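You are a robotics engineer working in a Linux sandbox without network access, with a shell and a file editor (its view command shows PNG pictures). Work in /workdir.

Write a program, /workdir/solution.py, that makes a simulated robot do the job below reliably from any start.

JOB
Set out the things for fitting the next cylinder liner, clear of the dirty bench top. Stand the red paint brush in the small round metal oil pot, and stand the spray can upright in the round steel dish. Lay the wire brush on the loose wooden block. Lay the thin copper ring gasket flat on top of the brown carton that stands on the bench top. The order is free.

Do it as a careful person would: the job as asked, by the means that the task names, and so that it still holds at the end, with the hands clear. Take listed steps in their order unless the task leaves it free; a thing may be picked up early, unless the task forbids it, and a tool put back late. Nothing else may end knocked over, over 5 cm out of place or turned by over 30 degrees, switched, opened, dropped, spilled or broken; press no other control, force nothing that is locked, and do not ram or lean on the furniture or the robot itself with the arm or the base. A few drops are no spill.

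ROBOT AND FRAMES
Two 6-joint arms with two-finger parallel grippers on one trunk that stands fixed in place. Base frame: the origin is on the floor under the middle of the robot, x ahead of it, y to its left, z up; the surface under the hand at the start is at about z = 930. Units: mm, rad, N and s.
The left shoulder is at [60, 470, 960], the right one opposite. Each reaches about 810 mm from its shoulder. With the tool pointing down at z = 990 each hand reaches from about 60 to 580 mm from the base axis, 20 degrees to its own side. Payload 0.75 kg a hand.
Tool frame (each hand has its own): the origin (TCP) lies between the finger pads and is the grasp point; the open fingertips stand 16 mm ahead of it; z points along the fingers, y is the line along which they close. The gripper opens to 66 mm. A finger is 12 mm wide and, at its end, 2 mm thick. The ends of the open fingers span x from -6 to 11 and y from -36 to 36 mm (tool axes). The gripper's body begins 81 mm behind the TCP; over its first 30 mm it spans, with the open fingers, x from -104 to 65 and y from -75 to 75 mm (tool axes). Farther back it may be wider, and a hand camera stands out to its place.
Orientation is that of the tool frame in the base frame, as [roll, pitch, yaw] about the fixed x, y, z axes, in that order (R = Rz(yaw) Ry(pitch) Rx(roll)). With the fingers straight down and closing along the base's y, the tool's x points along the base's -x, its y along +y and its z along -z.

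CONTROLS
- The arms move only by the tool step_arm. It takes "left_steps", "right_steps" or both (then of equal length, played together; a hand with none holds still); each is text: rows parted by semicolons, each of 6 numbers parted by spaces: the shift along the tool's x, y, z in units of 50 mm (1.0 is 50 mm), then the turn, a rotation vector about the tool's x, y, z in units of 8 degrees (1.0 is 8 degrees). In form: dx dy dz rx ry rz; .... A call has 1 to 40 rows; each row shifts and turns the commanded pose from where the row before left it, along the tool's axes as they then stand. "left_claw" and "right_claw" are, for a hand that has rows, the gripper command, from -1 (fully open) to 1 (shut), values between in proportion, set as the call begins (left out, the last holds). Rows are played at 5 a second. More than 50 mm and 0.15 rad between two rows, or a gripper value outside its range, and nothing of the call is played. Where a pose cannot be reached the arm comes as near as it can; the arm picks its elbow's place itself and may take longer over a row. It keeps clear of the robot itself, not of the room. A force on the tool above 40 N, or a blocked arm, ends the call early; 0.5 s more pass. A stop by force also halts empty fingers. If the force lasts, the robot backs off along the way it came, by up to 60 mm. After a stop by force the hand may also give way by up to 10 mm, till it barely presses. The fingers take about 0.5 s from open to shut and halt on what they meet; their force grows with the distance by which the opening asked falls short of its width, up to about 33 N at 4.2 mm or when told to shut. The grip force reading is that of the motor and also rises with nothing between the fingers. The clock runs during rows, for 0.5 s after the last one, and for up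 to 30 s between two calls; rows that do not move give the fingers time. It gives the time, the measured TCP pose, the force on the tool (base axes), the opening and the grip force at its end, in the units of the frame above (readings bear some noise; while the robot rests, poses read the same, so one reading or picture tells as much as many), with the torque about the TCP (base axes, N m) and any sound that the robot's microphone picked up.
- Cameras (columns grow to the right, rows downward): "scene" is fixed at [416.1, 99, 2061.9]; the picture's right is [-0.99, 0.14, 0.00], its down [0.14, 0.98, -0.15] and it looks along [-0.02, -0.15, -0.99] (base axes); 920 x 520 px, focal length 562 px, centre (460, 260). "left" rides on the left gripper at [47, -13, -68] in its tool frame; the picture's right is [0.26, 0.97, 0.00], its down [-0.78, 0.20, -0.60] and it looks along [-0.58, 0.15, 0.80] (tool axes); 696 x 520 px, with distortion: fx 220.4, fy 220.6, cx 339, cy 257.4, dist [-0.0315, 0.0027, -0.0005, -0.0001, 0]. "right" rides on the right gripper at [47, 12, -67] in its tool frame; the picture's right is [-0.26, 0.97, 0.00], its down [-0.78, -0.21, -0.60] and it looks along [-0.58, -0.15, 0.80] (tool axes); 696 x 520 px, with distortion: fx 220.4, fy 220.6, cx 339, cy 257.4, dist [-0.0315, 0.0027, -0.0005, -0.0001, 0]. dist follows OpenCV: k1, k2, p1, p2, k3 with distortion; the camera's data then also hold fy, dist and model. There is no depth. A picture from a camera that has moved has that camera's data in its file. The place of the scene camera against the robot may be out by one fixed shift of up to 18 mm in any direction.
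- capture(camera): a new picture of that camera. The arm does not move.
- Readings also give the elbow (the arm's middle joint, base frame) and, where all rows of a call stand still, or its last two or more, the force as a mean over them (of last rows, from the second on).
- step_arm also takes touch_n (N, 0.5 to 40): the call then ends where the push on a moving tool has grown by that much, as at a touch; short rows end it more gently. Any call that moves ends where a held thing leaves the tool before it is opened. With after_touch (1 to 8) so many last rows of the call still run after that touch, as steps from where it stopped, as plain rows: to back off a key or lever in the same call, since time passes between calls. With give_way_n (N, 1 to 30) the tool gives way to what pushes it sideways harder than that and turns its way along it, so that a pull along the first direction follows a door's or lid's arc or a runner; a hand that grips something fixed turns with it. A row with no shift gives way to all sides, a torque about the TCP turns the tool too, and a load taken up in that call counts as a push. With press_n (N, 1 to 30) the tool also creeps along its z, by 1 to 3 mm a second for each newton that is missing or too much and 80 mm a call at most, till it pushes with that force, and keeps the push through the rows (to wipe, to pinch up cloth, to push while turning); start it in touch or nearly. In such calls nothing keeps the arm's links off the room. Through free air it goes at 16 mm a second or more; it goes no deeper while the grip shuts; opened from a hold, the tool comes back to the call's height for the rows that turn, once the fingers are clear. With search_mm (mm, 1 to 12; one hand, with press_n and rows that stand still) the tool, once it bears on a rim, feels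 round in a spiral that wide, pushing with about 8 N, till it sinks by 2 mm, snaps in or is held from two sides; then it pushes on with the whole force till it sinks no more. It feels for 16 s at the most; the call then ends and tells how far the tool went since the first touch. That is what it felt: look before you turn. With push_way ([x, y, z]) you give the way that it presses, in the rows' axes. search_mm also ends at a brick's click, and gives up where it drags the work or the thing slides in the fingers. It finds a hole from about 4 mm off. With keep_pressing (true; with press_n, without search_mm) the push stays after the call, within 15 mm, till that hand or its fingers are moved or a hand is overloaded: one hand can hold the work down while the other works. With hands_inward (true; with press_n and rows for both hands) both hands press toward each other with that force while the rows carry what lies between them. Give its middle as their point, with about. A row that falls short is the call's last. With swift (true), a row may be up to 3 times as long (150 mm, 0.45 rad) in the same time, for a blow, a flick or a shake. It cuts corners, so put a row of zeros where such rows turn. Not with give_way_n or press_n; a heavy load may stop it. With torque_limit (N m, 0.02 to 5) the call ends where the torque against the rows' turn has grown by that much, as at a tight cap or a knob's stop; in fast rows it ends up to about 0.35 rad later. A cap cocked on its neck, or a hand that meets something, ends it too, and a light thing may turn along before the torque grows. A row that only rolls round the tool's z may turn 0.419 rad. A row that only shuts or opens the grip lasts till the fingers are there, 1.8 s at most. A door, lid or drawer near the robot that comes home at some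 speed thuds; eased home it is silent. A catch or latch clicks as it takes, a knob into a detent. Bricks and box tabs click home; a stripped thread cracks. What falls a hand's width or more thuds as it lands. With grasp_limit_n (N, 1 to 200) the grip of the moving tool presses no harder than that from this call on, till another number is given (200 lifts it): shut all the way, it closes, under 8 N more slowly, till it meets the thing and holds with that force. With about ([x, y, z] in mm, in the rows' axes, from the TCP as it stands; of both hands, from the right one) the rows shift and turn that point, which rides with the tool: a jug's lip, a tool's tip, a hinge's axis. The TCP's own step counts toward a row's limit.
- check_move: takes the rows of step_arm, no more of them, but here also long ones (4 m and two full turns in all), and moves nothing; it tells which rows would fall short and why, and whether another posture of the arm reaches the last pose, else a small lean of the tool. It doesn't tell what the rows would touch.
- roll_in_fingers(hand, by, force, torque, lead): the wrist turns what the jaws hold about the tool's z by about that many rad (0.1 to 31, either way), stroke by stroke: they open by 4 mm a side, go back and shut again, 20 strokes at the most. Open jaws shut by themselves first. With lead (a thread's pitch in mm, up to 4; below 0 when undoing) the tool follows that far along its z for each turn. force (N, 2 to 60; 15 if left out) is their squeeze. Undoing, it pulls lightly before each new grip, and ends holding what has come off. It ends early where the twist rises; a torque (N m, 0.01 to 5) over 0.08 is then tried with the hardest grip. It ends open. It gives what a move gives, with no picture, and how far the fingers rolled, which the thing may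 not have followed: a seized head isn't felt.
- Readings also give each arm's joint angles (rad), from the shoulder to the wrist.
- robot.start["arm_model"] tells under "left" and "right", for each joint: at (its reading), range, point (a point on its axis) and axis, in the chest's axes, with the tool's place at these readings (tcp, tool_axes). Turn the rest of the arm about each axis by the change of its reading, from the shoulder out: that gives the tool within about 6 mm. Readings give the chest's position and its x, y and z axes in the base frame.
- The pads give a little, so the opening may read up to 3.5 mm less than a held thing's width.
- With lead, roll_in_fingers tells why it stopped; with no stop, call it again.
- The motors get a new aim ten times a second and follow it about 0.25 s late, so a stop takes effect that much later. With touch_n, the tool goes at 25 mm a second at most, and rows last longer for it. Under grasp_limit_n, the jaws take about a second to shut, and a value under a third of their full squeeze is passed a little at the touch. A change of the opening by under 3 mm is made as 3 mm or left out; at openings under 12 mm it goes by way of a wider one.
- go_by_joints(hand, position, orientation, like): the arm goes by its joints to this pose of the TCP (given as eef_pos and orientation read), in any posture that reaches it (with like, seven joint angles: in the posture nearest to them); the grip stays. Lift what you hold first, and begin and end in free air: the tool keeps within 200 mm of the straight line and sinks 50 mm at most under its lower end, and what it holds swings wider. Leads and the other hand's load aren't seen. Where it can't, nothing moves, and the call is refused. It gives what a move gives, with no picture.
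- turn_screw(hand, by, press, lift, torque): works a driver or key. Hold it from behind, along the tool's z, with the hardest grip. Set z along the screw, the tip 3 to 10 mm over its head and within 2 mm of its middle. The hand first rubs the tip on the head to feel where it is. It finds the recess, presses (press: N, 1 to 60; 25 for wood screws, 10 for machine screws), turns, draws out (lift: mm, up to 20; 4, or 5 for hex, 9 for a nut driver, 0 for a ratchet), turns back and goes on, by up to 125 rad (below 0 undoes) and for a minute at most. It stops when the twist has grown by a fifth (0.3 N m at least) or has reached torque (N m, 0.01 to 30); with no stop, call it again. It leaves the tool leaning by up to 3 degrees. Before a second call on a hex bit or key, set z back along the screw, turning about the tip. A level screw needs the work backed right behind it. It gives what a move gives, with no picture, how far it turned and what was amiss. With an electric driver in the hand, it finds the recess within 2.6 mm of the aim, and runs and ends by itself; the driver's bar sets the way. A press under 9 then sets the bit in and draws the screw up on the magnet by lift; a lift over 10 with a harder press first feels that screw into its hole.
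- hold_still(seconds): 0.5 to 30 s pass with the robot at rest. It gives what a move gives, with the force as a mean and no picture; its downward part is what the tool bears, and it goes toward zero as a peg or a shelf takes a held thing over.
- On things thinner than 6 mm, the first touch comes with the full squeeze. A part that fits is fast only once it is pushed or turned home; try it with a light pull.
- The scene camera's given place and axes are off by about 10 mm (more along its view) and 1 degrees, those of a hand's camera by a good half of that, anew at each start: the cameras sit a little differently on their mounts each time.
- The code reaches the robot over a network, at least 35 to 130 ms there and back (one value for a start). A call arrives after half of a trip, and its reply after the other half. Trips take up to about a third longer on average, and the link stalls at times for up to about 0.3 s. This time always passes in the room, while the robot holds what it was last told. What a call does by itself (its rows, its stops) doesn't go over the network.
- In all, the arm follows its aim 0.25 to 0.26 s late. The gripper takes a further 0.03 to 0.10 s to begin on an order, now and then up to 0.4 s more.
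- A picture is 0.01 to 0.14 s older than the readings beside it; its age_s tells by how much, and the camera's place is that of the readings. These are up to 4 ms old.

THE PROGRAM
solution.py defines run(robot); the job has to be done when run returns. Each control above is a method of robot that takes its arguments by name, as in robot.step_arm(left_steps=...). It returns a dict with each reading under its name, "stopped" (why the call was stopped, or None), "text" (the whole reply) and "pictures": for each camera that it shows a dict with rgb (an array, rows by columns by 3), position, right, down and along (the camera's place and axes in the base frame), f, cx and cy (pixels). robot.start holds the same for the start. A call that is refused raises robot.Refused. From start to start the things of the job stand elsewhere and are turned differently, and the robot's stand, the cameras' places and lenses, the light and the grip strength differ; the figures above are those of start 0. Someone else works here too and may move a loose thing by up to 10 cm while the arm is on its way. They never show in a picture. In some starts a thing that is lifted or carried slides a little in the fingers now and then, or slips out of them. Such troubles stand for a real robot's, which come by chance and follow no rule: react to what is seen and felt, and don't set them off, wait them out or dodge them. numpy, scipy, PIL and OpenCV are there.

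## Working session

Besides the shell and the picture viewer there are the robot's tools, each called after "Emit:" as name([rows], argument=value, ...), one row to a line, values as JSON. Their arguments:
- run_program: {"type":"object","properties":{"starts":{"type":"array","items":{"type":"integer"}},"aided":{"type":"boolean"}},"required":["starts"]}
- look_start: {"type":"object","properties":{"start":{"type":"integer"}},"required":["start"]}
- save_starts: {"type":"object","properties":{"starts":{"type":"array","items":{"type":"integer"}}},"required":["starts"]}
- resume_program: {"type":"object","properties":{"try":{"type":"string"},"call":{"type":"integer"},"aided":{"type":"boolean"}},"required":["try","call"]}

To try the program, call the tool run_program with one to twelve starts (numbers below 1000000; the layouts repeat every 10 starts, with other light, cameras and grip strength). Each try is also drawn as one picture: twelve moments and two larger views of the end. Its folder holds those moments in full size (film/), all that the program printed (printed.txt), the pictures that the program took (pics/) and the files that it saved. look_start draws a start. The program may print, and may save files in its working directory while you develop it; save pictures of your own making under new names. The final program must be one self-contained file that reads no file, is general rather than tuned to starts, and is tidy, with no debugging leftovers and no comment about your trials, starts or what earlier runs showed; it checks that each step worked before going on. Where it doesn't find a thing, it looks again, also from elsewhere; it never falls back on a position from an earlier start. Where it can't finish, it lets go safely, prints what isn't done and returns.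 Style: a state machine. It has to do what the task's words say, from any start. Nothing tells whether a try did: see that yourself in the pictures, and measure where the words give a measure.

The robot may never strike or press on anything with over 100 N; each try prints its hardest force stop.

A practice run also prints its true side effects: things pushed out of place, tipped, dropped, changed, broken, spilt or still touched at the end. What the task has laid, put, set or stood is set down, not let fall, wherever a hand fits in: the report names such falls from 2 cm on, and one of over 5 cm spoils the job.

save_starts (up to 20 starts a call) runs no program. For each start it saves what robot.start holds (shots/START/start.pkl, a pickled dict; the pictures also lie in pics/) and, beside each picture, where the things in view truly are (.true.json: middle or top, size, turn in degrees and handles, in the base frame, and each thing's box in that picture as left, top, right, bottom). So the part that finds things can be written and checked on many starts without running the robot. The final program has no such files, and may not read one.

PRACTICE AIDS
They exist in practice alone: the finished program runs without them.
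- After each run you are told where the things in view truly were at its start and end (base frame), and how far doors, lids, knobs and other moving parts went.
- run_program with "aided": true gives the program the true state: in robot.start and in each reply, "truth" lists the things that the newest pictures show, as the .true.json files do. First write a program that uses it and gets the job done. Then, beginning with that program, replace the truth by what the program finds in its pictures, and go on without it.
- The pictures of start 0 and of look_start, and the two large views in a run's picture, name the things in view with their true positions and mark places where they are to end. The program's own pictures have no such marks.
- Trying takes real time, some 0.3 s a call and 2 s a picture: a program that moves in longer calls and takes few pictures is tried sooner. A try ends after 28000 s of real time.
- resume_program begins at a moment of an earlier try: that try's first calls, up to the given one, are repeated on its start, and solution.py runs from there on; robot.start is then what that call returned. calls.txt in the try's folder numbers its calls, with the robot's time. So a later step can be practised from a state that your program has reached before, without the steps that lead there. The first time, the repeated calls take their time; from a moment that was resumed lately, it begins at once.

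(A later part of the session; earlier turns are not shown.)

```bash
cd /workdir; grep -v -E '^ +[0-9]+ [lr] ' runs/014_start3/notes.txt | cut -c1-170 | tail -n +10
```

```text
== calibrate 5 NoneType 
== survey 23 NoneType 
    find m 0.46 moved 21 carton [538, 144, 965] yaw 0 tilt 0  ERR [-2, -6, 0] true yaw -90.0 tilt 0 z [930.0, 1000.0]
    find m 0.37 moved 21 wooden block [507, 345, 950] yaw 172 tilt 0  ERR [-1, -6, 0] true yaw -7.0 tilt 0 z [930.0, 970.0]
    find m 0.22 moved 19 oil pot [473, -29, 960] yaw 0 tilt 0  ERR [-3, -6, 0] true yaw -61.0 tilt 0 z [930.0, 990.0]
    find m 0.17 moved 18 steel dish [559, -204, 951] yaw 0 tilt 0  ERR [-5, -7, 0] true yaw 2.0 tilt 0 z [930.0, 972.0]
    find m 0.19 moved 18 spray can [345, -270, 1030] yaw 104 tilt 0  ERR [-6, -7, 0] true yaw 143.0 tilt 0 z [930.0, 1129.0]
    find m 0.27 moved 27 wire brush [448, 492, 950] yaw -34 tilt 0  ERR [2, -6, 0] true yaw -34.0 tilt 0 z [930.0, 970.0]
    find m 0.53 moved 22 copper ring [306, 149, 931] yaw 0 tilt 0  ERR [-3, -5, 0] true yaw 10.0 tilt 0 z [930.0, 932.0]
    find m 0.29 moved 21 paint brush [286, -100, 936] yaw 106 tilt 0  ERR [-4, -9, 0] true yaw 107.0 tilt 0 z [930.0, 943.0]
== calibrate 25 NoneType 
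    sighting failed
== survey 43 NoneType 
    find m 0.47 moved 5 carton [541, 148, 965] yaw 0 tilt 0  ERR [1, -2, 0] true yaw -90.0 tilt 0 z [930.0, 1000.0]
    find m 0.36 moved 5 wooden block [508, 349, 950] yaw 173 tilt 0  ERR [0, -2, 0] true yaw -7.0 tilt 0 z [930.0, 970.0]
    find m 0.21 moved 6 oil pot [478, -26, 960] yaw 0 tilt 0  ERR [2, -3, 0] true yaw -61.0 tilt 0 z [930.0, 990.0]
    find m 0.18 moved 8 steel dish [566, -198, 951] yaw 0 tilt 0  ERR [2, -1, 0] true yaw 2.0 tilt 0 z [930.0, 972.0]
    find m 0.19 moved 8 spray can [352, -267, 1030] yaw 105 tilt 0  ERR [1, -4, 0] true yaw 143.0 tilt 0 z [930.0, 1129.0]
    find m 0.26 moved 6 wire brush [445, 497, 950] yaw -33 tilt 0  ERR [-1, -1, 0] true yaw -34.0 tilt 0 z [930.0, 970.0]
    find m 0.54 moved 4 copper ring [309, 151, 931] yaw 0 tilt 0  ERR [0, -3, 0] true yaw 10.0 tilt 0 z [930.0, 932.0]
    find m 0.31 moved 7 paint brush [292, -97, 936] yaw 106 tilt 0  ERR [2, -6, 0] true yaw 107.0 tilt 0 z [930.0, 943.0]
== choose 45 NoneType 
    plan cost 2.2 cpu 1.5
== approach 45 StandCan right
    find m 0.33 moved 0 spray can [353, -267, 1030] yaw 107 tilt 0  ERR [2, -4, 0] true yaw 143.0 tilt 0 z [930.0, 1129.0]
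== grasp 49 StandCan right
    find m 0.16 moved 1 spray can [352, -265, 1030] yaw 102 tilt 0  ERR [1, -2, 0] true yaw 143.0 tilt 0 z [930.0, 1129.0]
== carry 54 StandCan right
    find m 0.25 moved 0 steel dish [566, -199, 951] yaw 0 tilt 0  ERR [2, -2, 0] true yaw 2.0 tilt 0 z [930.0, 972.0]
    in_hand expected spray can [568, -198, 1101] yaw 119 tilt 0  ERR [2, -5, 2] true yaw 163.0 tilt 3 z [997.0, 1200.0]
    in_hand seen     spray can [569, -197, 1099] yaw 121 tilt 0  ERR [3, -4, 0] true yaw 163.0 tilt 3 z [997.0, 1200.0]
    find m 0.08 moved 1 steel dish [566, -198, 951] yaw 0 tilt 0  ERR [2, -1, 0] true yaw 2.0 tilt 0 z [930.0, 972.0]
    plan cost 2.2 cpu 1.8
== set_down 61 StandCan right
== release 64 StandCan right
== survey 66 StandCan right
    find m 0.15 moved 5 spray can [570, -195, 1043] yaw 120 tilt 0  ERR [2, -4, 0] true yaw 161.0 tilt 0 z [944.0, 1143.0]
== choose 68 NoneType right
    plan cost 2.8 cpu 0.2
== approach 68 LayWireBrush left
    find m 0.14 moved 88 wire brush [421, 563, 978] yaw -34 tilt 86  ERR [-4, -26, 28] true yaw -37.0 tilt 0 z [930.0, 970.0]
    find m 0.16 moved 14 wire brush [418, 564, 971] yaw -32 tilt 88  ERR [-7, -25, 21] true yaw -37.0 tilt 0 z [930.0, 970.0]
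    find m 0.15 moved 1 wire brush [418, 565, 971] yaw -32 tilt 89  ERR [-7, -24, 21] true yaw -37.0 tilt 0 z [930.0, 970.0]
== survey 77 LayWireBrush left
    find m 0.24 moved 38 wire brush [424, 589, 950] yaw -36 tilt 0  ERR [-1, 0, 0] true yaw -37.0 tilt 0 z [930.0, 970.0]
== choose 79 NoneType left
    plan cost 4.2 cpu 0.2
== approach 79 LayWireBrush left
    find m 0.40 moved 6 wire brush [429, 585, 950] yaw -36 tilt 0  ERR [4, -4, 0] true yaw -37.0 tilt 0 z [930.0, 970.0]
    find m 0.40 moved 0 wire brush [429, 585, 950] yaw -36 tilt 0  ERR [4, -4, 0] true yaw -37.0 tilt 0 z [930.0, 970.0]
== grasp 85 LayWireBrush left
    find m 0.37 moved 0 wire brush [429, 585, 950] yaw -36 tilt 0  ERR [4, -4, 0] true yaw -37.0 tilt 0 z [930.0, 970.0]
== carry 91 LayWireBrush left
    find m 0.36 moved 0 wooden block [508, 349, 950] yaw 173 tilt 0  ERR [0, -2, 0] true yaw -7.0 tilt 0 z [930.0, 970.0]
    in_hand expected wire brush [493, 350, 1020] yaw -7 tilt 0  ERR [4, -3, 0] true yaw -7.0 tilt 0 z [999.0, 1041.0]
    in_hand seen     wire brush [492, 351, 1022] yaw -7 tilt 3  ERR [3, -2, 2] true yaw -7.0 tilt 0 z [999.0, 1041.0]
    find m 0.11 moved 2 wooden block [510, 349, 950] yaw 173 tilt 0  ERR [2, -2, 0] true yaw -7.0 tilt 0 z [930.0, 970.0]
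    plan cost 3.9 cpu 1.6
== set_down 98 LayWireBrush left
== release 101 LayWireBrush left
== survey 103 LayWireBrush left
    find m 0.09 moved 1 wooden block [508, 349, 950] yaw 173 tilt 0  ERR [0, -2, 0] true yaw -7.0 tilt 0 z [930.0, 970.0]
    find m 0.17 moved 4 wire brush [491, 350, 990] yaw -7 tilt 0  ERR [-2, 0, 0] true yaw -7.0 tilt 0 z [970.0, 1010.0]
== choose 105 NoneType left
    plan cost 2.8 cpu 0.3
== approach 105 DrawRingOut left
    find m 0.80 moved 2 copper ring [309, 153, 931] yaw 0 tilt 0  ERR [0, -1, 0] true yaw 10.0 tilt 0 z [930.0, 932.0]
== grasp 108 DrawRingOut left
    find m 0.69 moved 1 copper ring [309, 152, 931] yaw 0 tilt 0  ERR [0, -2, 0] true yaw 10.0 tilt 0 z [930.0, 932.0]
== carry 113 DrawRingOut left
    plan cost 0.0 cpu 0.0
== set_down 114 DrawRingOut left
== release 115 DrawRingOut left
== survey 117 DrawRingOut left
    find m 0.03 moved 10 wooden block [508, 345, 950] yaw 170 tilt 0  ERR [0, -6, 0] true yaw -7.0 tilt 0 z [930.0, 970.0]
    find m 0.55 moved 5 copper ring [281, 150, 931] yaw 0 tilt 0  ERR [0, -3, 0] true yaw 7.0 tilt 0 z [930.0, 932.0]
== choose 119 NoneType left
    plan cost 8.7 cpu 0.7
== approach 119 LayRing left
    find m 0.56 moved 0 copper ring [281, 150, 931] yaw 0 tilt 0  ERR [0, -3, 0] true yaw 7.0 tilt 0 z [930.0, 932.0]
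== grasp 123 LayRing left
    find m 0.54 moved 0 copper ring [281, 150, 931] yaw 0 tilt 0  ERR [0, -3, 0] true yaw 7.0 tilt 0 z [930.0, 932.0]
== carry 129 LayRing left
    find m 0.20 moved 0 carton [541, 148, 965] yaw 0 tilt 0  ERR [1, -2, 0] true yaw -90.0 tilt 0 z [930.0, 1000.0]
    in_hand expected copper ring [524, 149, 1034] yaw 0 tilt 4  ERR [-1, -4, 4] true yaw 8.0 tilt 6 z [1018.0, 1043.0]
    in_hand seen     copper ring [526, 151, 1030] yaw 1 tilt 6  ERR [1, -2, 0] true yaw 8.0 tilt 6 z [1018.0, 1043.0]
    find m 0.50 moved 0 carton [541, 148, 965] yaw 0 tilt 0  ERR [1, -2, 0] true yaw -90.0 tilt 0 z [930.0, 1000.0]
    plan cost 8.3 cpu 1.5
== set_down 137 LayRing left
== release 139 LayRing left
== survey 141 LayRing left
    find m 0.05 moved 1 wooden block [509, 349, 950] yaw 172 tilt 0  ERR [1, -2, 0] true yaw -7.0 tilt 0 z [930.0, 970.0]
    find m 0.49 moved 111 copper ring [456, 206, 978] yaw 144 tilt 29  ERR [1, -2, 0] true yaw -4.0 tilt 30 z [913.0, 1043.0]
== choose 143 NoneType left
    plan cost 4.2 cpu 0.1
== approach 143 DrawRingOut left
    find m 0.55 moved 2 copper ring [456, 206, 977] yaw 144 tilt 28  ERR [1, -2, -1] true yaw -4.0 tilt 30 z [913.0, 1043.0]
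== grasp 146 DrawRingOut left
    find m 0.53 moved 0 copper ring [456, 206, 977] yaw 144 tilt 28  ERR [1, -2, -1] true yaw -4.0 tilt 30 z [913.0, 1043.0]
== carry 153 DrawRingOut left
!! SETBACK carry the copper ring has slipped out
== recover 154 DrawRingOut left
== survey 156 DrawRingOut left
    find m 0.06 moved 9 wooden block [507, 341, 950] yaw 173 tilt 0  ERR [-1, -10, 0] true yaw -7.0 tilt 0 z [930.0, 970.0]
    find m 0.00 moved 387 copper ring [800, 363, 931] yaw 0 tilt 0  ERR [630, 148, 39] true yaw 9.0 tilt 38 z [826.0, 959.0]
== search 158 NoneType left
    find m 0.07 moved 873 copper ring [734, -635, 1000] yaw -86 tilt 46  ERR [564, -850, 108] true yaw 9.0 tilt 38 z [826.0, 959.0]
== choose 163 NoneType left
    plan cost 1.8 cpu 2.6
== approach 163 StandPaintBrush right
    find m 0.40 moved 3 paint brush [293, -95, 936] yaw 107 tilt 0  ERR [3, -4, 0] true yaw 107.0 tilt 0 z [930.0, 943.0]
== grasp 167 StandPaintBrush right
    find m 0.45 moved 3 paint brush [292, -97, 936] yaw 108 tilt 0  ERR [2, -6, 0] true yaw 107.0 tilt 0 z [930.0, 943.0]
== carry 172 StandPaintBrush right
    find m 0.22 moved 0 oil pot [478, -26, 960] yaw 0 tilt 0  ERR [2, -3, 0] true yaw -61.0 tilt 0 z [930.0, 990.0]
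    in_hand expected paint brush [490, -15, 1101] yaw -149 tilt 86  ERR [2, -3, 3] true yaw -143.0 tilt 86 z [1010.0, 1187.0]
    in_hand seen     paint brush [494, -13, 1095] yaw 70 tilt 90  ERR [6, -1, -3] true yaw -143.0 tilt 86 z [1010.0, 1187.0]
    find m 0.02 moved 1 oil pot [478, -25, 960] yaw 0 tilt 0  ERR [2, -2, 0] true yaw -61.0 tilt 0 z [930.0, 990.0]
    plan cost 1.7 cpu 2.0
== set_down 180 StandPaintBrush right
== release 183 StandPaintBrush right
== survey 185 StandPaintBrush right
    find m 0.06 moved 0 wooden block [507, 341, 950] yaw 173 tilt 0  ERR [-1, -10, 0] true yaw -7.0 tilt 0 z [930.0, 970.0]
    find m 0.13 moved 29 copper ring [742, -610, 1010] yaw -100 tilt 56  ERR [572, -826, 118] true yaw 9.0 tilt 38 z [825.0, 959.0]
    find m 0.26 moved 65 paint brush [510, -13, 992] yaw -159 tilt 139  ERR [2, -2, -1] true yaw -160.0 tilt 40 z [930.0, 1055.0]
== choose 188 NoneType right
    plan cost 20.4 cpu 0.4
== approach 188 StraightenPaintBrush right
    find m 0.62 moved 3 paint brush [511, -12, 994] yaw -160 tilt 138  ERR [3, -1, 1] true yaw -160.0 tilt 40 z [930.0, 1055.0]
== grasp 191 StraightenPaintBrush right
    find m 0.64 moved 1 paint brush [510, -13, 993] yaw -159 tilt 138  ERR [2, -2, 0] true yaw -160.0 tilt 40 z [930.0, 1055.0]
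== carry 201 StraightenPaintBrush right
    find m 0.02 moved 4 oil pot [475, -27, 960] yaw 0 tilt 0  ERR [-1, -4, 0] true yaw -61.0 tilt 0 z [930.0, 990.0]
    in_hand expected paint brush [462, -25, 1098] yaw -2 tilt 85  ERR [1, -3, 2] true yaw 5.0 tilt 93 z [1007.0, 1184.0]
    in_hand seen     paint brush [466, -26, 1099] yaw -168 tilt 93  ERR [5, -4, 3] true yaw 5.0 tilt 93 z [1007.0, 1184.0]
    find m 0.18 moved 2 oil pot [477, -26, 960] yaw 0 tilt 0  ERR [2, -2, 0] true yaw -61.0 tilt 0 z [930.0, 990.0]
    plan cost 13.9 cpu 1.5
== set_down 208 StraightenPaintBrush right
== release 212 StraightenPaintBrush right
!! SETBACK release stopped in row 10 (right hand): the arm was blocked (hand on something outside); the commanded pose is now the measured one
== recover 214 StraightenPaintBrush right
== survey 216 StraightenPaintBrush right
    find m 0.05 moved 1 wooden block [507, 341, 950] yaw 173 tilt 0  ERR [-1, -10, 0] true yaw -7.0 tilt 0 z [930.0, 970.0]
    find m 0.07 moved 2 oil pot [475, -27, 960] yaw 0 tilt 0  ERR [0, -4, 0] true yaw -60.0 tilt 0 z [930.0, 990.0]
    find m 0.18 moved 7 copper ring [740, -605, 1011] yaw -101 tilt 57  ERR [571, -821, 119] true yaw 9.0 tilt 38 z [825.0, 958.0]
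    find m 0.33 moved 65 paint brush [439, -27, 996] yaw 1 tilt 135  ERR [-1, -2, 4] true yaw 1.0 tilt 141 z [931.0, 1054.0]
== choose 220 NoneType right
    plan cost 9.9 cpu 1.4
== approach 220 StraightenPaintBrush right
    find m 0.42 moved 9 paint brush [441, -27, 999] yaw 2 tilt 132  ERR [1, -2, 7] true yaw 1.0 tilt 141 z [931.0, 1054.0]
    find m 0.43 moved 7 paint brush [439, -28, 996] yaw 0 tilt 134  ERR [-1, -3, 4] true yaw 1.0 tilt 141 z [931.0, 1054.0]
    find m 0.40 moved 6 paint brush [442, -27, 998] yaw 1 tilt 133  ERR [2, -2, 6] true yaw 1.0 tilt 141 z [931.0, 1054.0]
    find m 0.44 moved 6 paint brush [440, -27, 996] yaw 1 tilt 135  ERR [0, -2, 4] true yaw 1.0 tilt 141 z [931.0, 1054.0]
    find m 0.45 moved 1 paint brush [439, -27, 996] yaw 1 tilt 135  ERR [-1, -2, 4] true yaw 1.0 tilt 141 z [931.0, 1054.0]
== grasp 236 StraightenPaintBrush right
    find m 0.35 moved 10 paint brush [439, -28, 1000] yaw 0 tilt 131  ERR [-1, -3, 8] true yaw 1.0 tilt 141 z [931.0, 1054.0]
    find m 0.42 moved 5 paint brush [437, -27, 999] yaw 2 tilt 132  ERR [-3, -2, 7] true yaw 1.0 tilt 141 z [931.0, 1054.0]
== carry 245 StraightenPaintBrush right
    find m -0.02 moved 2 oil pot [476, -25, 960] yaw 0 tilt 0  ERR [1, -2, 0] true yaw -60.0 tilt 0 z [930.0, 990.0]
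    in_hand expected paint brush [461, -33, 1101] yaw 34 tilt 94  ERR [2, -2, 6] true yaw 30.0 tilt 102 z [1007.0, 1182.0]
    in_hand seen     paint brush [458, -34, 1094] yaw 66 tilt 91  ERR [-1, -3, -1] true yaw 30.0 tilt 102 z [1007.0, 1182.0]
    find m 0.13 moved 0 oil pot [475, -27, 960] yaw 0 tilt 0  ERR [0, -4, 0] true yaw -60.0 tilt 0 z [930.0, 990.0]
    plan cost 2.4 cpu 1.9
== set_down 252 StraightenPaintBrush right
== release 256 StraightenPaintBrush right
== survey 258 StraightenPaintBrush right
    find m 0.03 moved 9 wooden block [508, 345, 950] yaw 170 tilt 0  ERR [0, -6, 0] true yaw -7.0 tilt 0 z [930.0, 970.0]
    find m 0.06 moved 0 oil pot [475, -27, 960] yaw 0 tilt 0  ERR [0, -4, 0] true yaw -60.0 tilt 0 z [930.0, 990.0]
    find m 0.22 moved 68 paint brush [448, -50, 993] yaw 38 tilt 56  ERR [-1, -4, 1] true yaw 41.0 tilt 141 z [931.0, 1054.0]
== choose 260 NoneType right
    plan cost inf cpu 0.0
== finish 260 NoneType right
cpu 120.200882153
```

View /workdir/runs/014_start3/film.png

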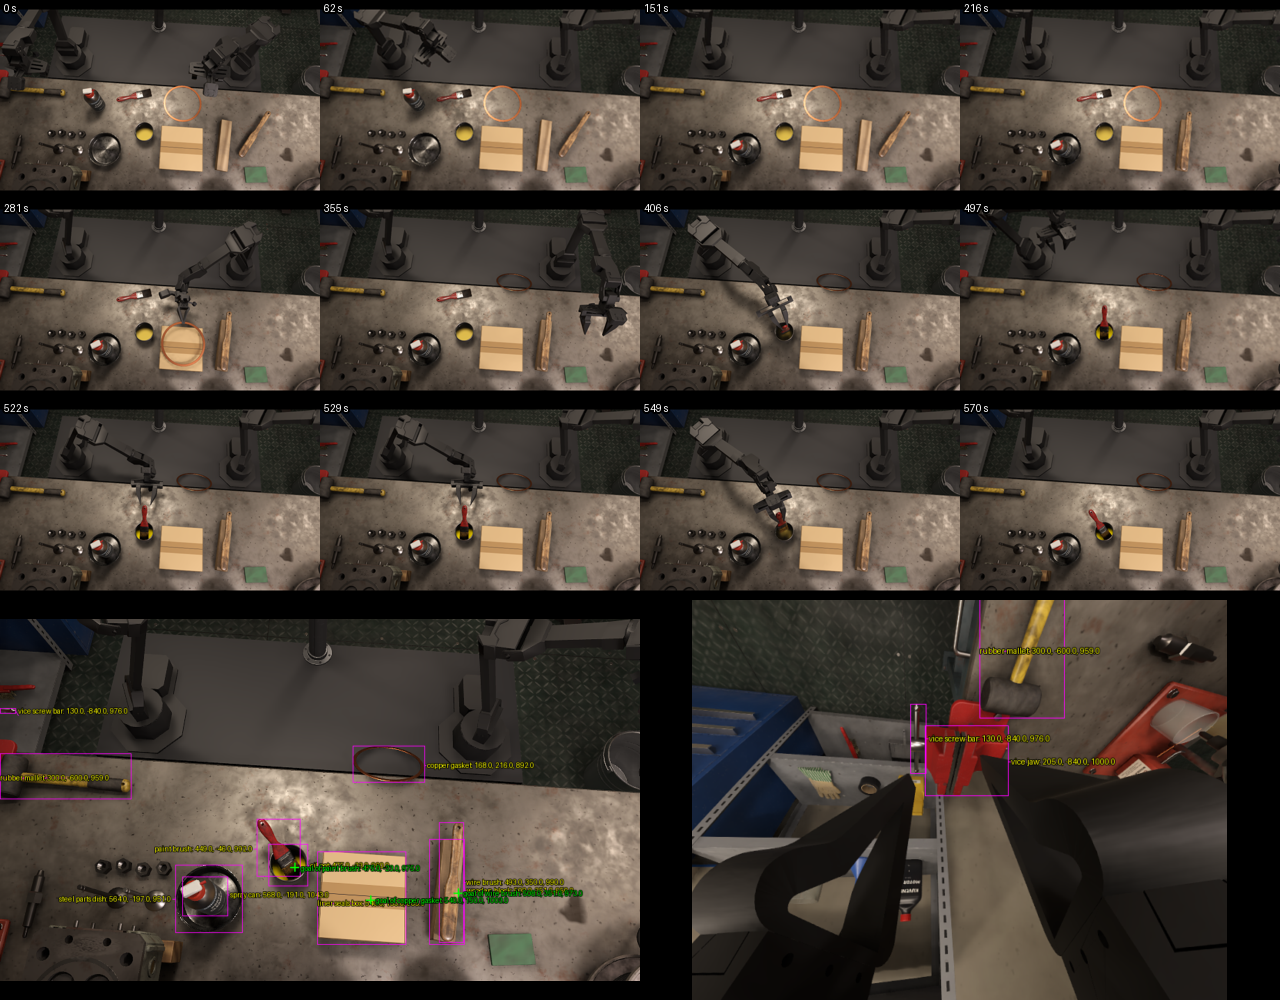

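```bash
cd /workdir && awk '/== approach 119/,/== survey 156/' runs/014_start3/notes.txt | cut -c1-170; echo; awk '/== carry 172/,/== survey 185/' runs/014_start3/notes.txt | cut -c1-170;  awk '/== set_down 208/,/== survey 216/' runs/014_start3/notes.txt | cut -c1-170
```

```text
== approach 119 LayRing left
   121 l 34 t 263.2 [137.1 147.2 931.2] err [0.3 0.2 0.2] [-0.2 -0.   0.1] F [-2.3, -4.2, 4.2] w 35.7 0.1  
    find m 0.56 moved 0 copper ring [281, 150, 931] yaw 0 tilt 0  ERR [0, -3, 0] true yaw 7.0 tilt 0 z [930.0, 932.0]
== grasp 123 LayRing left
   124 l 6 t 265.5 [160.5 147.2 928.9] err [ 0.6  0.3 -2.1] [ 0.2 -0.2  0.3] F [-5.0, -11.4, -10.0] w 35.7 0.0  
   125 l 5 t 267.1 [160.6 147.1 930.3] err [ 0.8  0.2 -0.7] [ 0.2 -0.2  0.2] F [-2.3, -9.2, -10.1] w 35.7 0.0  
    find m 0.54 moved 0 copper ring [281, 150, 931] yaw 0 tilt 0  ERR [0, -3, 0] true yaw 7.0 tilt 0 z [930.0, 932.0]
   128 l 7 t 269.7 [182.2 147.3 931.2] err [0.4 0.3 0.2] [ 0.  -0.1 -0. ] F [-4.2, -11.0, -8.7] w 35.7 0.0  
   129 l 3 t 271.1 [182.4 147.1 930.7] err [ 0.6  0.1 -0.3] [-0.1  0.1 -0.3] F [-2.9, -9.8, -3.4] w 1.1 25.0  
== carry 129 LayRing left
    find m 0.20 moved 0 carton [541, 148, 965] yaw 0 tilt 0  ERR [1, -2, 0] true yaw -90.0 tilt 0 z [930.0, 1000.0]
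   133 l 41 t 281.1 [ 425.3  145.5 1039.5] err [ 0.   0.6 -2.6] [ 0.3  0.  -0.1] F [-8.1, 12.1, -0.6] w 1.1 25.0  
    in_hand expected copper ring [524, 149, 1034] yaw 0 tilt 4  ERR [-1, -4, 4] true yaw 8.0 tilt 6 z [1018.0, 1043.0]
    in_hand seen     copper ring [526, 151, 1030] yaw 1 tilt 6  ERR [1, -2, 0] true yaw 8.0 tilt 6 z [1018.0, 1043.0]
    find m 0.50 moved 0 carton [541, 148, 965] yaw 0 tilt 0  ERR [1, -2, 0] true yaw -90.0 tilt 0 z [930.0, 1000.0]
    plan cost 8.3 cpu 1.5
== set_down 137 LayRing left
   138 l 6 t 284.1 [ 425.3  144.8 1020.3] err [ 0.   0.3 -1.8] [ 0.4  0.2 -0. ] F [1.1, -1.1, 5.4] w 1.1 24.5  
   139 l 7 t 286.1 [ 425.3  143.4 1012.7] err [ 0.1 -1.1  0.6] [-0.  -0.1 -0.3] F [1.4, -0.6, 5.4] w 1.1 25.4  
== release 139 LayRing left
   140 l 3 t 287.9 [ 425.2  143.7 1012.7] err [-0.  -0.8  0.6] [ 0.1 -0.1 -0.2] F [-0.3, 3.6, 0.8] w 24.3 0.1  
   141 l 9 t 290.3 [ 381.3  145.2 1018.6] err [0.9 1.1 3.3] [-0.4 -0.3 -0.1] F [7.0, -13.9, -5.2] w 24.3 0.6  
== survey 141 LayRing left
   142 l 34 t 297.8 [ 159.   689.9 1235. ] err [0.9 0.8 0. ] [-0.1 -0.1 -0.2] F [-2.2, -8.1, -16.3] w 30.4 0.1  
    find m 0.05 moved 1 wooden block [509, 349, 950] yaw 172 tilt 0  ERR [1, -2, 0] true yaw -7.0 tilt 0 z [930.0, 970.0]
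    find m 0.49 moved 111 copper ring [456, 206, 978] yaw 144 tilt 29  ERR [1, -2, 0] true yaw -4.0 tilt 30 z [913.0, 1043.0]
== choose 143 NoneType left
    plan cost 4.2 cpu 0.1
== approach 143 DrawRingOut left
   144 l 30 t 313.2 [ 380.5  233.3 1011.5] err [ 1.1  0.1 -0.4] [ 0.1 -0.1 -0. ] F [0.6, -0.7, 5.5] w 30.4 0.1  
    find m 0.55 moved 2 copper ring [456, 206, 977] yaw 144 tilt 28  ERR [1, -2, -1] true yaw -4.0 tilt 30 z [913.0, 1043.0]
== grasp 146 DrawRingOut left
   147 l 9 t 316.4 [388.9 247.9 966.7] err [ 1.2  0.2 -0.1] [ 0.1 -0.2  0.1] F [1.7, -2.7, 6.7] w 30.4 0.0  
    find m 0.53 moved 0 copper ring [456, 206, 977] yaw 144 tilt 28  ERR [1, -2, -1] true yaw -4.0 tilt 30 z [913.0, 1043.0]
   150 l 7 t 319.2 [392.4 254.  948.3] err [0.3 0.2 2.2] [-0.  -0.1  0.1] F [0.1, -4.0, 11.6] w 30.0 0.1  
   151 l 5 t 320.8 [392.5 254.  948.3] err [0.4 0.2 2.2] [-0.  -0.2 -0. ] F [2.6, -6.4, 16.9] w 30.0 0.1  
   152 l 5 t 322.4 [392.9 253.6 948.3] err [ 0.7 -0.2  2.2] [-0.  -0.3 -0.3] F [-0.3, -2.9, 16.5] w 31.2 0.9  
   153 l 3 t 323.6 [392.5 253.9 948.3] err [0.4 0.1 2.2] [-0.1 -0.2 -0.5] F [-1.0, -3.2, 18.8] w 8.4 24.8  
== carry 153 DrawRingOut left
   154 l 24 t 329.0 [212.6 256.1 948. ] err [-0.3  2.3 -2.2] [ 0.2  0.1 -0. ] F [4.8, -9.9, -0.1] w 2.3 25.6  
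!! SETBACK carry the copper ring has slipped out
== recover 154 DrawRingOut left
   155 l 3 t 331.2 [212.3 256.2 948.1] err [-0.6  2.5 -2.1] [ 0.2  0.1 -0.1] F [-0.6, 0.4, -2.2] w 30.4 0.1  
   156 l 11 t 334.0 [ 200.3  235.6 1013.5] err [ 1.2  1.4 -2.4] [ 0.3  0.4 -0.4] F [0.5, 0.9, -10.3] w 30.4 0.0  
== survey 156 DrawRingOut left

== carry 172 StandPaintBrush right
    find m 0.22 moved 0 oil pot [478, -26, 960] yaw 0 tilt 0  ERR [2, -3, 0] true yaw -61.0 tilt 0 z [930.0, 990.0]
   176 r 45 t 405.5 [ 483.9  -18.9 1139.3] err [-1.6  2.4  1.3] [ 0.1 -0.2  0.6] F [-6.5, -6.0, -0.4] w 19.0 25.2  
    in_hand expected paint brush [490, -15, 1101] yaw -149 tilt 86  ERR [2, -3, 3] true yaw -143.0 tilt 86 z [1010.0, 1187.0]
    in_hand seen     paint brush [494, -13, 1095] yaw 70 tilt 90  ERR [6, -1, -3] true yaw -143.0 tilt 86 z [1010.0, 1187.0]
    find m 0.02 moved 1 oil pot [478, -25, 960] yaw 0 tilt 0  ERR [2, -2, 0] true yaw -61.0 tilt 0 z [930.0, 990.0]
    plan cost 1.7 cpu 2.0
== set_down 180 StandPaintBrush right
   181 r 9 t 409.0 [ 486.2  -20.8 1137.8] err [ 0.7 -0.3 -1.8] [ 0.  -0.1  0.3] F [-13.1, -16.5, -7.4] w 19.0 24.9  
   182 r 10 t 411.6 [ 493.1  -16.  1079.1] err [-0.4 -0.1 -1.5] [-0.4 -0.   0.1] F [0.1, 1.4, 6.1] w 19.0 24.5  
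   183 r 10 t 414.2 [ 502.7   -9.3 1065.4] err [-0.3  1.1  0.8] [-0.1  0.   0.1] F [-11.8, -14.3, -1.0] w 19.0 25.1  
== release 183 StandPaintBrush right
   184 r 3 t 416.4 [ 502.6   -9.3 1065.2] err [-0.4  1.1  0.6] [ 0.   0.1 -0. ] F [-0.2, -1.3, -1.2] w 39.9 0.0  
   185 r 11 t 419.2 [ 449.   -43.7 1094.8] err [ 1.  -0.4  2. ] [ 0.4 -0.1 -0. ] F [13.1, 15.9, 1.2] w 39.9 0.1  
== survey 185 StandPaintBrush right
== set_down 208 StraightenPaintBrush right
   209 r 7 t 473.5 [ 445.7  -26.3 1129.8] err [ 0.3 -0.1 -1. ] [0.3 0.2 0. ] F [-2.0, -5.2, 3.8] w 19.8 24.9  
   210 r 10 t 476.1 [ 436.9  -26.8 1073.5] err [ 0.8 -0.7  1.8] [-0.1 -0.2 -0. ] F [3.8, 3.7, 5.1] w 19.8 24.9  
   211 r 5 t 477.7 [ 436.   -25.6 1071.6] err [-0.1  0.5 -0.1] [-0.2 -0.1  0.1] F [-1.0, -5.8, 4.6] w 19.8 24.9  
   212 r 10 t 480.3 [ 425.5  -25.8 1060.9] err [0.4 0.3 5.1] [ 0.3 -0.7  0.1] F [3.4, 2.6, 8.2] w 19.8 25.4  
== release 212 StraightenPaintBrush right
   213 r 3 t 481.6 [ 424.8  -25.2 1054.6] err [-0.3  0.9 -1.1] [ 0.1 -0.2 -0. ] F [-0.2, -4.1, 3.8] w 39.9 0.1  
   214 r 11 t 484.0 [ 389.3  -37.3 1053.3] err [26.4 -9.9 29.8] [ 3.1 -1.3 -1.3] F [-2.4, -1.2, -1.0] w 39.9 0.1 stopped in row 10 (right hand): the arm was blocked (hand
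!! SETBACK release stopped in row 10 (right hand): the arm was blocked (hand on something outside); the commanded pose is now the measured one
== recover 214 StraightenPaintBrush right
   215 r 3 t 485.2 [ 389.5  -37.4 1054.4] err [ 0.2 -0.1  1.1] [0.1 0.  0. ] F [2.6, 7.4, -9.2] w 44.1 0.1  
   216 r 11 t 488.0 [ 334.2  -41.1 1044. ] err [ 6.2 -5.7 24.4] [ 2.7 -1.5 -0.9] F [5.7, 4.4, 10.8] w 44.1 0.1  
== survey 216 StraightenPaintBrush right
```

```bash
cd /workdir && grep -v -E '^ +[0-9]+ [lr] ' runs/014_start4/notes.txt | awk '/== choose/{f=1} f' | grep -v -E '== (set_down|release|choose)' | cut -c1-150
```

```text
    plan cost 1.9 cpu 1.5
== approach 45 StandCan right
    find m 0.30 moved 0 spray can [348, -339, 1030] yaw -5 tilt 0  ERR [-5, 3, 0] true yaw -146.0 tilt 0 z [930.0, 1129.0]
== grasp 49 StandCan right
    find m 0.20 moved 2 spray can [348, -338, 1030] yaw -15 tilt 0  ERR [-5, 4, 0] true yaw -146.0 tilt 0 z [930.0, 1129.0]
== carry 54 StandCan right
    find m 0.11 moved 0 steel dish [495, -188, 951] yaw 0 tilt 0  ERR [-6, 5, 0] true yaw -95.0 tilt 0 z [930.0, 972.0]
    in_hand expected spray can [496, -186, 1101] yaw 14 tilt 0  ERR [-6, 4, -1] true yaw -116.0 tilt 0 z [1002.0, 1201.0]
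    in_hand seen     spray can [492, -189, 1107] yaw 18 tilt 4  ERR [-10, 1, 5] true yaw -116.0 tilt 0 z [1002.0, 1201.0]
    find m 0.10 moved 1 steel dish [495, -188, 951] yaw 0 tilt 0  ERR [-6, 5, 0] true yaw -95.0 tilt 0 z [930.0, 972.0]
    plan cost 1.9 cpu 2.0
== survey 67 StandCan right
    find m 0.14 moved 13 spray can [505, -181, 1044] yaw 21 tilt 0  ERR [-5, 4, 0] true yaw -111.0 tilt 0 z [944.0, 1143.0]
    plan cost 19.2 cpu 0.3
== approach 69 LayWireBrush left
    find m 0.30 moved 3 wire brush [481, 467, 950] yaw -119 tilt 0  ERR [-7, -1, 0] true yaw -119.0 tilt 0 z [930.0, 970.0]
== grasp 72 LayWireBrush left
    find m 0.23 moved 3 wire brush [481, 468, 950] yaw -118 tilt 0  ERR [-7, 0, 0] true yaw -119.0 tilt 0 z [930.0, 970.0]
== carry 80 LayWireBrush left
    find m 0.23 moved 0 wooden block [495, 271, 950] yaw 179 tilt 0  ERR [-5, 1, 0] true yaw 0.0 tilt 0 z [930.0, 970.0]
    in_hand expected wire brush [509, 275, 1007] yaw 179 tilt 0  ERR [-9, 2, -1] true yaw 179.0 tilt 1 z [987.0, 1030.0]
    in_hand seen     wire brush [514, 275, 1009] yaw 179 tilt 2  ERR [-4, 2, 1] true yaw 179.0 tilt 1 z [987.0, 1030.0]
    find m 0.08 moved 1 wooden block [496, 271, 950] yaw 179 tilt 0  ERR [-4, 1, 0] true yaw 0.0 tilt 0 z [930.0, 970.0]
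    plan cost 18.8 cpu 1.8
== survey 92 LayWireBrush left
    find m 0.03 moved 1 wooden block [496, 272, 950] yaw 179 tilt 0  ERR [-4, 2, 0] true yaw 0.0 tilt 0 z [930.0, 970.0]
    plan cost 0.1 cpu 0.3
== approach 94 DrawRingOut left
    find m 0.95 moved 1 copper ring [325, 152, 931] yaw 0 tilt 0  ERR [-5, 2, 0] true yaw -90.0 tilt 0 z [930.0, 932.0]
== grasp 97 DrawRingOut left
    find m 0.86 moved 0 copper ring [325, 151, 931] yaw 0 tilt 0  ERR [-5, 1, 0] true yaw -90.0 tilt 0 z [930.0, 932.0]
== carry 106 DrawRingOut left
    plan cost 0.1 cpu 0.0
== survey 110 DrawRingOut left
    find m 0.04 moved 3 wooden block [496, 273, 950] yaw -179 tilt 0  ERR [-4, 3, 0] true yaw 0.0 tilt 0 z [930.0, 970.0]
    plan cost 12.2 cpu 0.9
== approach 112 LayRing left
    find m 0.69 moved 0 copper ring [270, 153, 931] yaw 0 tilt 0  ERR [-5, 2, 0] true yaw -89.0 tilt 0 z [930.0, 932.0]
== grasp 116 LayRing left
    find m 0.69 moved 0 copper ring [270, 153, 931] yaw 0 tilt 0  ERR [-5, 2, 0] true yaw -89.0 tilt 0 z [930.0, 932.0]
== carry 122 LayRing left
    find m 0.37 moved 0 carton [535, 152, 965] yaw 0 tilt 0  ERR [-5, 3, 0] true yaw -90.0 tilt 0 z [930.0, 1000.0]
    in_hand expected copper ring [509, 137, 1035] yaw 30 tilt 3  ERR [-6, 3, 4] true yaw -59.0 tilt 5 z [1021.0, 1040.0]
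    in_hand seen     copper ring [510, 136, 1030] yaw 32 tilt 5  ERR [-5, 2, -1] true yaw -59.0 tilt 5 z [1021.0, 1040.0]
    find m 0.50 moved 0 carton [535, 151, 965] yaw 0 tilt 0  ERR [-5, 2, 0] true yaw -90.0 tilt 0 z [930.0, 1000.0]
    plan cost 11.8 cpu 1.5
== survey 136 LayRing left
    find m 0.04 moved 0 wooden block [496, 273, 950] yaw -179 tilt 0  ERR [-4, 3, 0] true yaw 0.0 tilt 0 z [930.0, 970.0]
    find m 0.57 moved 10 copper ring [507, 134, 1001] yaw 0 tilt 0  ERR [-5, 2, 0] true yaw -59.0 tilt 0 z [1000.0, 1002.0]
    plan cost 8.0 cpu 0.2
== approach 139 CentreRing left
    find m 0.54 moved 0 copper ring [507, 134, 1001] yaw 0 tilt 0  ERR [-5, 2, 0] true yaw -59.0 tilt 0 z [1000.0, 1002.0]
== grasp 142 CentreRing left
    find m 0.55 moved 0 copper ring [507, 134, 1001] yaw 0 tilt 0  ERR [-5, 2, 0] true yaw -59.0 tilt 0 z [1000.0, 1002.0]
== carry 149 CentreRing left
    find m 0.40 moved 0 carton [535, 151, 965] yaw 0 tilt 0  ERR [-5, 2, 0] true yaw -90.0 tilt 0 z [930.0, 1000.0]
    find m 0.12 moved 15 carton [547, 151, 965] yaw 1 tilt 0  ERR [-6, 2, 0] true yaw -88.0 tilt 0 z [930.0, 1000.0]
    find m 0.14 moved 1 carton [547, 151, 965] yaw 2 tilt 0  ERR [-6, 2, 0] true yaw -88.0 tilt 0 z [930.0, 1000.0]
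    plan cost 7.8 cpu 1.5
== carry 157 CentreRing left
    find m 0.15 moved 0 carton [547, 151, 965] yaw 1 tilt 0  ERR [-6, 2, 0] true yaw -88.0 tilt 0 z [930.0, 1000.0]
    find m 0.15 moved 15 carton [559, 151, 965] yaw 3 tilt 0  ERR [-6, 2, 0] true yaw -86.0 tilt 0 z [930.0, 1000.0]
    find m 0.16 moved 0 carton [559, 151, 965] yaw 3 tilt 0  ERR [-6, 2, 0] true yaw -86.0 tilt 0 z [930.0, 1000.0]
    plan cost 6.7 cpu 1.4
== carry 165 CentreRing left
    find m 0.15 moved 0 carton [559, 151, 965] yaw 3 tilt 0  ERR [-6, 2, 0] true yaw -86.0 tilt 0 z [930.0, 1000.0]
    find m 0.16 moved 11 carton [568, 150, 965] yaw 5 tilt 0  ERR [-6, 2, 0] true yaw -85.0 tilt 0 z [930.0, 1000.0]
    find m 0.14 moved 0 carton [568, 150, 965] yaw 5 tilt 0  ERR [-6, 2, 0] true yaw -85.0 tilt 0 z [930.0, 1000.0]
    plan cost 5.5 cpu 1.4
== survey 176 CentreRing left
    find m 0.32 moved 9 carton [575, 150, 965] yaw 6 tilt 0  ERR [-6, 2, 0] true yaw -83.0 tilt 0 z [930.0, 1000.0]
    find m 0.05 moved 1 wooden block [495, 273, 950] yaw -179 tilt 0  ERR [-5, 2, 0] true yaw 1.0 tilt 0 z [930.0, 970.0]
    find m 0.53 moved 10 copper ring [565, 143, 1001] yaw 0 tilt 0  ERR [-5, 2, 0] true yaw -53.0 tilt 0 z [1000.0, 1002.0]
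    plan cost 4.8 cpu 0.2
== approach 178 CentreRing left
    find m 0.51 moved 0 copper ring [565, 143, 1001] yaw 0 tilt 0  ERR [-5, 2, 0] true yaw -53.0 tilt 0 z [1000.0, 1002.0]
== grasp 182 CentreRing left
    find m 0.53 moved 0 copper ring [565, 143, 1001] yaw 0 tilt 0  ERR [-5, 2, 0] true yaw -53.0 tilt 0 z [1000.0, 1002.0]
== carry 189 CentreRing left
    find m 0.13 moved 0 carton [575, 150, 965] yaw 6 tilt 0  ERR [-6, 2, 0] true yaw -83.0 tilt 0 z [930.0, 1000.0]
    find m 0.34 moved 8 carton [582, 151, 965] yaw 7 tilt 0  ERR [-5, 2, 0] true yaw -82.0 tilt 0 z [930.0, 1000.0]
    find m 0.36 moved 0 carton [582, 151, 965] yaw 7 tilt 0  ERR [-5, 2, 0] true yaw -82.0 tilt 0 z [930.0, 1000.0]
    plan cost 4.6 cpu 1.4
== survey 200 CentreRing left
    find m 0.07 moved 1 wooden block [495, 273, 950] yaw -179 tilt 0  ERR [-5, 1, 0] true yaw 1.0 tilt 0 z [930.0, 970.0]
    find m 0.54 moved 10 copper ring [576, 145, 1004] yaw 0 tilt 0  ERR [-5, 2, 3] true yaw -52.0 tilt 0 z [1000.0, 1002.0]
    plan cost 6.6 cpu 0.2
== approach 202 CentreRing right
    find m 0.58 moved 4 copper ring [575, 146, 1001] yaw 0 tilt 0  ERR [-6, 3, 0] true yaw -52.0 tilt 0 z [1000.0, 1002.0]
== grasp 205 CentreRing right
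    find m 0.59 moved 0 copper ring [575, 146, 1001] yaw 0 tilt 0  ERR [-6, 3, 0] true yaw -52.0 tilt 0 z [1000.0, 1002.0]
== carry 212 CentreRing right
    find m 0.34 moved 1 carton [582, 151, 965] yaw 7 tilt 0  ERR [-6, 2, 0] true yaw -82.0 tilt 0 z [930.0, 1000.0]
    find m 0.39 moved 0 carton [582, 151, 965] yaw 7 tilt 0  ERR [-6, 2, 0] true yaw -82.0 tilt 0 z [930.0, 1000.0]
    plan cost 5.1 cpu 0.9
== survey 220 CentreRing right
    find m 0.07 moved 0 wooden block [495, 273, 950] yaw -179 tilt 0  ERR [-5, 1, 0] true yaw 1.0 tilt 0 z [930.0, 970.0]
    find m 0.56 moved 4 copper ring [577, 147, 1001] yaw 0 tilt 0  ERR [-6, 2, 0] true yaw -52.0 tilt 0 z [1000.0, 1002.0]
    plan cost 2.4 cpu 0.9
== approach 222 StandPaintBrush left
    find m 0.35 moved 2 paint brush [336, -75, 936] yaw -112 tilt 0  ERR [-4, 3, 0] true yaw -112.0 tilt 0 z [930.0, 943.0]
== grasp 225 StandPaintBrush left
    find m 0.34 moved 2 paint brush [337, -74, 936] yaw -112 tilt 0  ERR [-3, 4, 0] true yaw -112.0 tilt 0 z [930.0, 943.0]
== carry 235 StandPaintBrush left
    find m 0.22 moved 0 oil pot [531, -20, 960] yaw 0 tilt 0  ERR [-5, 4, 0] true yaw -42.0 tilt 0 z [930.0, 990.0]
    in_hand expected paint brush [514, -15, 1095] yaw -29 tilt 93  ERR [-4, 1, 5] true yaw -22.0 tilt 93 z [1002.0, 1178.0]
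    in_hand seen     paint brush [509, -12, 1097] yaw -39 tilt 92  ERR [-9, 4, 7] true yaw -22.0 tilt 93 z [1002.0, 1178.0]
    find m 0.18 moved 1 oil pot [531, -21, 960] yaw 0 tilt 0  ERR [-5, 3, 0] true yaw -42.0 tilt 0 z [930.0, 990.0]
    plan cost 1.7 cpu 1.5
== survey 252 StandPaintBrush left
    find m 0.05 moved 1 wooden block [496, 273, 950] yaw -179 tilt 0  ERR [-4, 1, 0] true yaw 1.0 tilt 0 z [930.0, 970.0]
    find m 0.04 moved 1 oil pot [531, -19, 960] yaw 0 tilt 0  ERR [-5, 5, 0] true yaw -41.0 tilt 0 z [930.0, 990.0]
    find m 0.31 moved 66 paint brush [502, 2, 994] yaw -39 tilt 137  ERR [-7, 4, 2] true yaw -39.0 tilt 141 z [931.0, 1054.0]
    plan cost inf cpu 0.0
== finish 254 NoneType left
cpu 72.85682929000001
```

```bash
cd /workdir && for d in runs/011* runs/012* runs/013*; do echo $d; grep -E '####|  T ' $d/notes.txt | cut -c1-150; done; grep -h 'truth paint' runs/0{07,08,09,10}*/notes.txt | awk 'NR%1==0' | cut -c1-120 | tail -30
```

```text
runs/011_start2
#### foot 28 lean 2 press 2
   T hover centre [  28.    8. 1027.] r 29.1 rh 31.3 yaw -173.0 tilt 88 [938.0, 1115.0] pot [575. -28.] w 17.0
   T down centre [  28.    7. 1022.] r 28.9 rh 31.0 yaw -163.0 tilt 88 [934.0, 1110.0] pot [575. -28.] w 17.0
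   T open centre [  29.    7. 1022.] r 29.8 rh 33.0 yaw -163.0 tilt 88 [934.0, 1110.0] pot [575. -28.] w 40.0
#### foot 27 lean 0 press 2
   T hover centre [  26.    7. 1027.] r 26.9 rh 26.7 yaw 52.0 tilt 91 [939.0, 1116.0] pot [576. -28.] w 17.0
   T down centre [  25.    6. 1022.] r 25.7 rh 25.7 yaw 16.0 tilt 91 [934.0, 1110.0] pot [576. -28.] w 17.0
   T open centre [ -15.   -6. 1013.] r 16.2 rh 40.2 yaw 17.0 tilt 118 [932.0, 1094.0] pot [576. -28.] w 40.0
runs/012_start2
#### lean 4 push 5 press 2
   T down centre [  30.    8. 1022.] r 31.0 rh 35.2 yaw -170.0 tilt 87 [934.0, 1111.0] pot [576. -28. 960.] 0 w 17.0
   T open centre [  30.    9. 1022.] r 31.3 rh 35.4 yaw -163.0 tilt 86 [934.0, 1110.0] pot [576. -28. 960.] 0 w 40.0
#### lean 3 push 5 press 2
   T down centre [  29.    8. 1022.] r 30.1 rh 32.3 yaw -165.0 tilt 88 [934.0, 1110.0] pot [581. -26. 960.] 0 w 17.0
   T open centre [  29.    9. 1022.] r 30.4 rh 32.3 yaw -163.0 tilt 88 [934.0, 1110.0] pot [581. -26. 960.] 0 w 40.0
#### lean 5 push 5 press 2
   T down centre [  30.    9. 1023.] r 31.3 rh 36.4 yaw -170.0 tilt 85 [935.0, 1112.0] pot [588. -24. 960.] 0 w 17.0
   T open centre [  31.   11. 1022.] r 32.9 rh 38.9 yaw -162.0 tilt 84 [934.0, 1110.0] pot [588. -24. 960.] 0 w 40.0
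#### lean 4 push 2 press 2
   T down centre [  30.    9. 1024.] r 31.3 rh 34.9 yaw 174.0 tilt 86 [935.0, 1112.0] pot [590. -23. 960.] 0 w 17.0
   T open centre [  31.   10. 1022.] r 32.6 rh 37.9 yaw -161.0 tilt 85 [934.0, 1110.0] pot [590. -22. 960.] 0 w 40.0
#### lean 4 push 0 press 2
   T down centre [  29.    8. 1022.] r 30.1 rh 34.2 yaw -163.0 tilt 86 [934.0, 1110.0] pot [590. -22. 960.] 0 w 17.0
   T open centre [ 33.  10. 993.] r 34.5 rh 74.0 yaw -163.0 tilt 40 [931.0, 1055.0] pot [590. -22. 960.] 0 w 40.0
runs/013_start7
#### lean 4 push 5 press 2
   T down centre [ -33.    1. 1029.] r 33.0 rh 36.0 yaw 14.0 tilt 94 [940.0, 1118.0] pot [ 684. -159.  960.] 0 w 18.9
   T open centre [ -33.    2. 1022.] r 33.1 rh 38.1 yaw -2.0 tilt 96 [934.0, 1110.0] pot [ 683. -159.  960.] 0 w 39.9
#### lean 4 push 5 press -3
   T down centre [ -33.    2. 1029.] r 33.1 rh 36.1 yaw 2.0 tilt 95 [941.0, 1118.0] pot [ 677. -160.  960.] 0 w 20.6
   T open centre [ -34.    2. 1022.] r 34.1 rh 38.1 yaw -1.0 tilt 96 [934.0, 1110.0] pot [ 677. -160.  960.] 0 w 39.5
#### lean 4 push 5 press 5
   T down centre [ -33.    2. 1022.] r 33.1 rh 37.1 yaw -2.0 tilt 95 [934.0, 1110.0] pot [ 674. -161.  960.] 0 w 22.4
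   T open centre [ -33.    2. 1022.] r 33.1 rh 38.1 yaw -1.0 tilt 95 [934.0, 1110.0] pot [ 674. -161.  960.] 0 w 40.2
#### lean 2 push 5 press 2
   T down centre [ -30.    1. 1022.] r 30.0 rh 32.0 yaw -3.0 tilt 93 [934.0, 1110.0] pot [ 669. -163.  960.] 0 w 22.0
   T open centre [ -31.    1. 1022.] r 31.0 rh 33.0 yaw -1.0 tilt 93 [934.0, 1110.0] pot [ 669. -163.  960.] 0 w 40.2
#### lean 6 push 5 press 2
   T down centre [ -34.    1. 1022.] r 34.0 rh 40.0 yaw 2.0 tilt 97 [933.0, 1110.0] pot [ 665. -164.  960.] 0 w 22.0
   T open centre [ -35.    1. 1022.] r 35.0 rh 41.0 yaw -1.0 tilt 98 [933.0, 1110.0] pot [ 665. -164.  960.] 0 w 40.2
#### lean 3 push 5 press 0
   T down centre [ -32.    1. 1024.] r 32.0 rh 36.0 yaw 7.0 tilt 94 [935.0, 1112.0] pot [ 661. -166.  960.] 0 w 22.0
   T open centre [ -33.    2. 1022.] r 33.1 rh 36.1 yaw -1.0 tilt 95 [934.0, 1110.0] pot [ 661. -166.  960.] 0 w 40.2
#### lean 7 push 5 press 2
   T down centre [ -35.    0. 1022.] r 35.0 rh 42.0 yaw 1.0 tilt 99 [933.0, 1110.0] pot [ 657. -167.  960.] 0 w 22.4
   T open centre [-34.   0. 992.] r 34.0 rh 74.0 yaw -1.0 tilt 141 [931.0, 1053.0] pot [ 657. -167.  960.] 0 w 40.2
    truth paint brush [500.0, -8.0, 1035.0] -163.0 87 [947.0, 1124.0] [[503.0, -7.0, 1087.0]]
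    truth paint brush [501.0, -8.0, 1027.0] -162.0 87 [938.0, 1115.0] [[503.0, -7.0, 1078.0]]
    truth paint brush [505.0, -4.0, 1021.0] -147.0 82 [933.0, 1110.0] [[512.0, 0.0, 1072.0]]
    truth paint brush [340.0, -78.0, 937.0] -112.0 0 [930.0, 943.0] [[359.0, -30.0, 936.0]]
    truth paint brush [340.0, -78.0, 937.0] -112.0 0 [930.0, 943.0] [[359.0, -30.0, 936.0]]
    truth paint brush [516.0, -11.0, 1032.0] 9.0 93 [943.0, 1121.0] [[512.0, -12.0, 1083.0]]
    truth paint brush [516.0, -10.0, 1023.0] 8.0 94 [934.0, 1112.0] [[512.0, -11.0, 1074.0]]
    truth paint brush [508.0, -4.0, 992.0] -37.0 141 [931.0, 1053.0] [[477.0, 20.0, 1025.0]]
    truth paint brush [429.0, -106.0, 937.0] 161.0 0 [930.0, 943.0] [[478.0, -123.0, 936.0]]
    truth paint brush [415.0, -181.0, 937.0] 170.0 0 [930.0, 943.0] [[466.0, -190.0, 936.0]]
    truth paint brush [415.0, -181.0, 937.0] 170.0 0 [930.0, 943.0] [[466.0, -190.0, 936.0]]
    truth paint brush [415.0, -181.0, 937.0] 170.0 0 [930.0, 943.0] [[466.0, -190.0, 936.0]]
    truth paint brush [652.0, -113.0, 1022.0] -149.0 79 [933.0, 1110.0] [[661.0, -108.0, 1072.0]]
    truth paint brush [653.0, -113.0, 1022.0] -150.0 79 [933.0, 1110.0] [[662.0, -108.0, 1072.0]]
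    truth paint brush [654.0, -119.0, 993.0] -170.0 40 [930.0, 1055.0] [[693.0, -112.0, 1025.0]]
    truth paint brush [325.0, -168.0, 937.0] 103.0 0 [930.0, 943.0] [[337.0, -218.0, 936.0]]
    truth paint brush [325.0, -168.0, 937.0] 103.0 0 [930.0, 943.0] [[337.0, -218.0, 936.0]]
    truth paint brush [603.0, -11.0, 1031.0] -166.0 83 [943.0, 1120.0] [[610.0, -9.0, 1082.0]]
    truth paint brush [602.0, -9.0, 1022.0] -165.0 83 [934.0, 1110.0] [[608.0, -7.0, 1073.0]]
    truth paint brush [606.0, -9.0, 993.0] -154.0 40 [930.0, 1055.0] [[642.0, 9.0, 1025.0]]
    truth paint brush [387.0, -183.0, 937.0] -9.0 0 [930.0, 943.0] [[336.0, -175.0, 936.0]]
    truth paint brush [387.0, -183.0, 937.0] -9.0 0 [930.0, 943.0] [[336.0, -175.0, 936.0]]
    truth paint brush [641.0, -168.0, 1027.0] -172.0 83 [939.0, 1116.0] [[648.0, -167.0, 1078.0]]
    truth paint brush [641.0, -170.0, 1022.0] -173.0 83 [934.0, 1111.0] [[648.0, -169.0, 1073.0]]
    truth paint brush [642.0, -165.0, 993.0] -155.0 40 [930.0, 1055.0] [[678.0, -148.0, 1026.0]]
    truth paint brush [330.0, -282.0, 937.0] -99.0 0 [930.0, 943.0] [[338.0, -231.0, 936.0]]
    truth paint brush [330.0, -282.0, 937.0] -99.0 0 [930.0, 943.0] [[338.0, -231.0, 936.0]]
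    truth paint brush [660.0, -157.0, 1027.0] 23.0 97 [938.0, 1116.0] [[654.0, -160.0, 1078.0]]
    truth paint brush [660.0, -157.0, 1023.0] 20.0 97 [933.0, 1112.0] [[654.0, -159.0, 1074.0]]
    truth paint brush [656.0, -156.0, 992.0] -4.0 141 [931.0, 1054.0] [[617.0, -153.0, 1025.0]]
```

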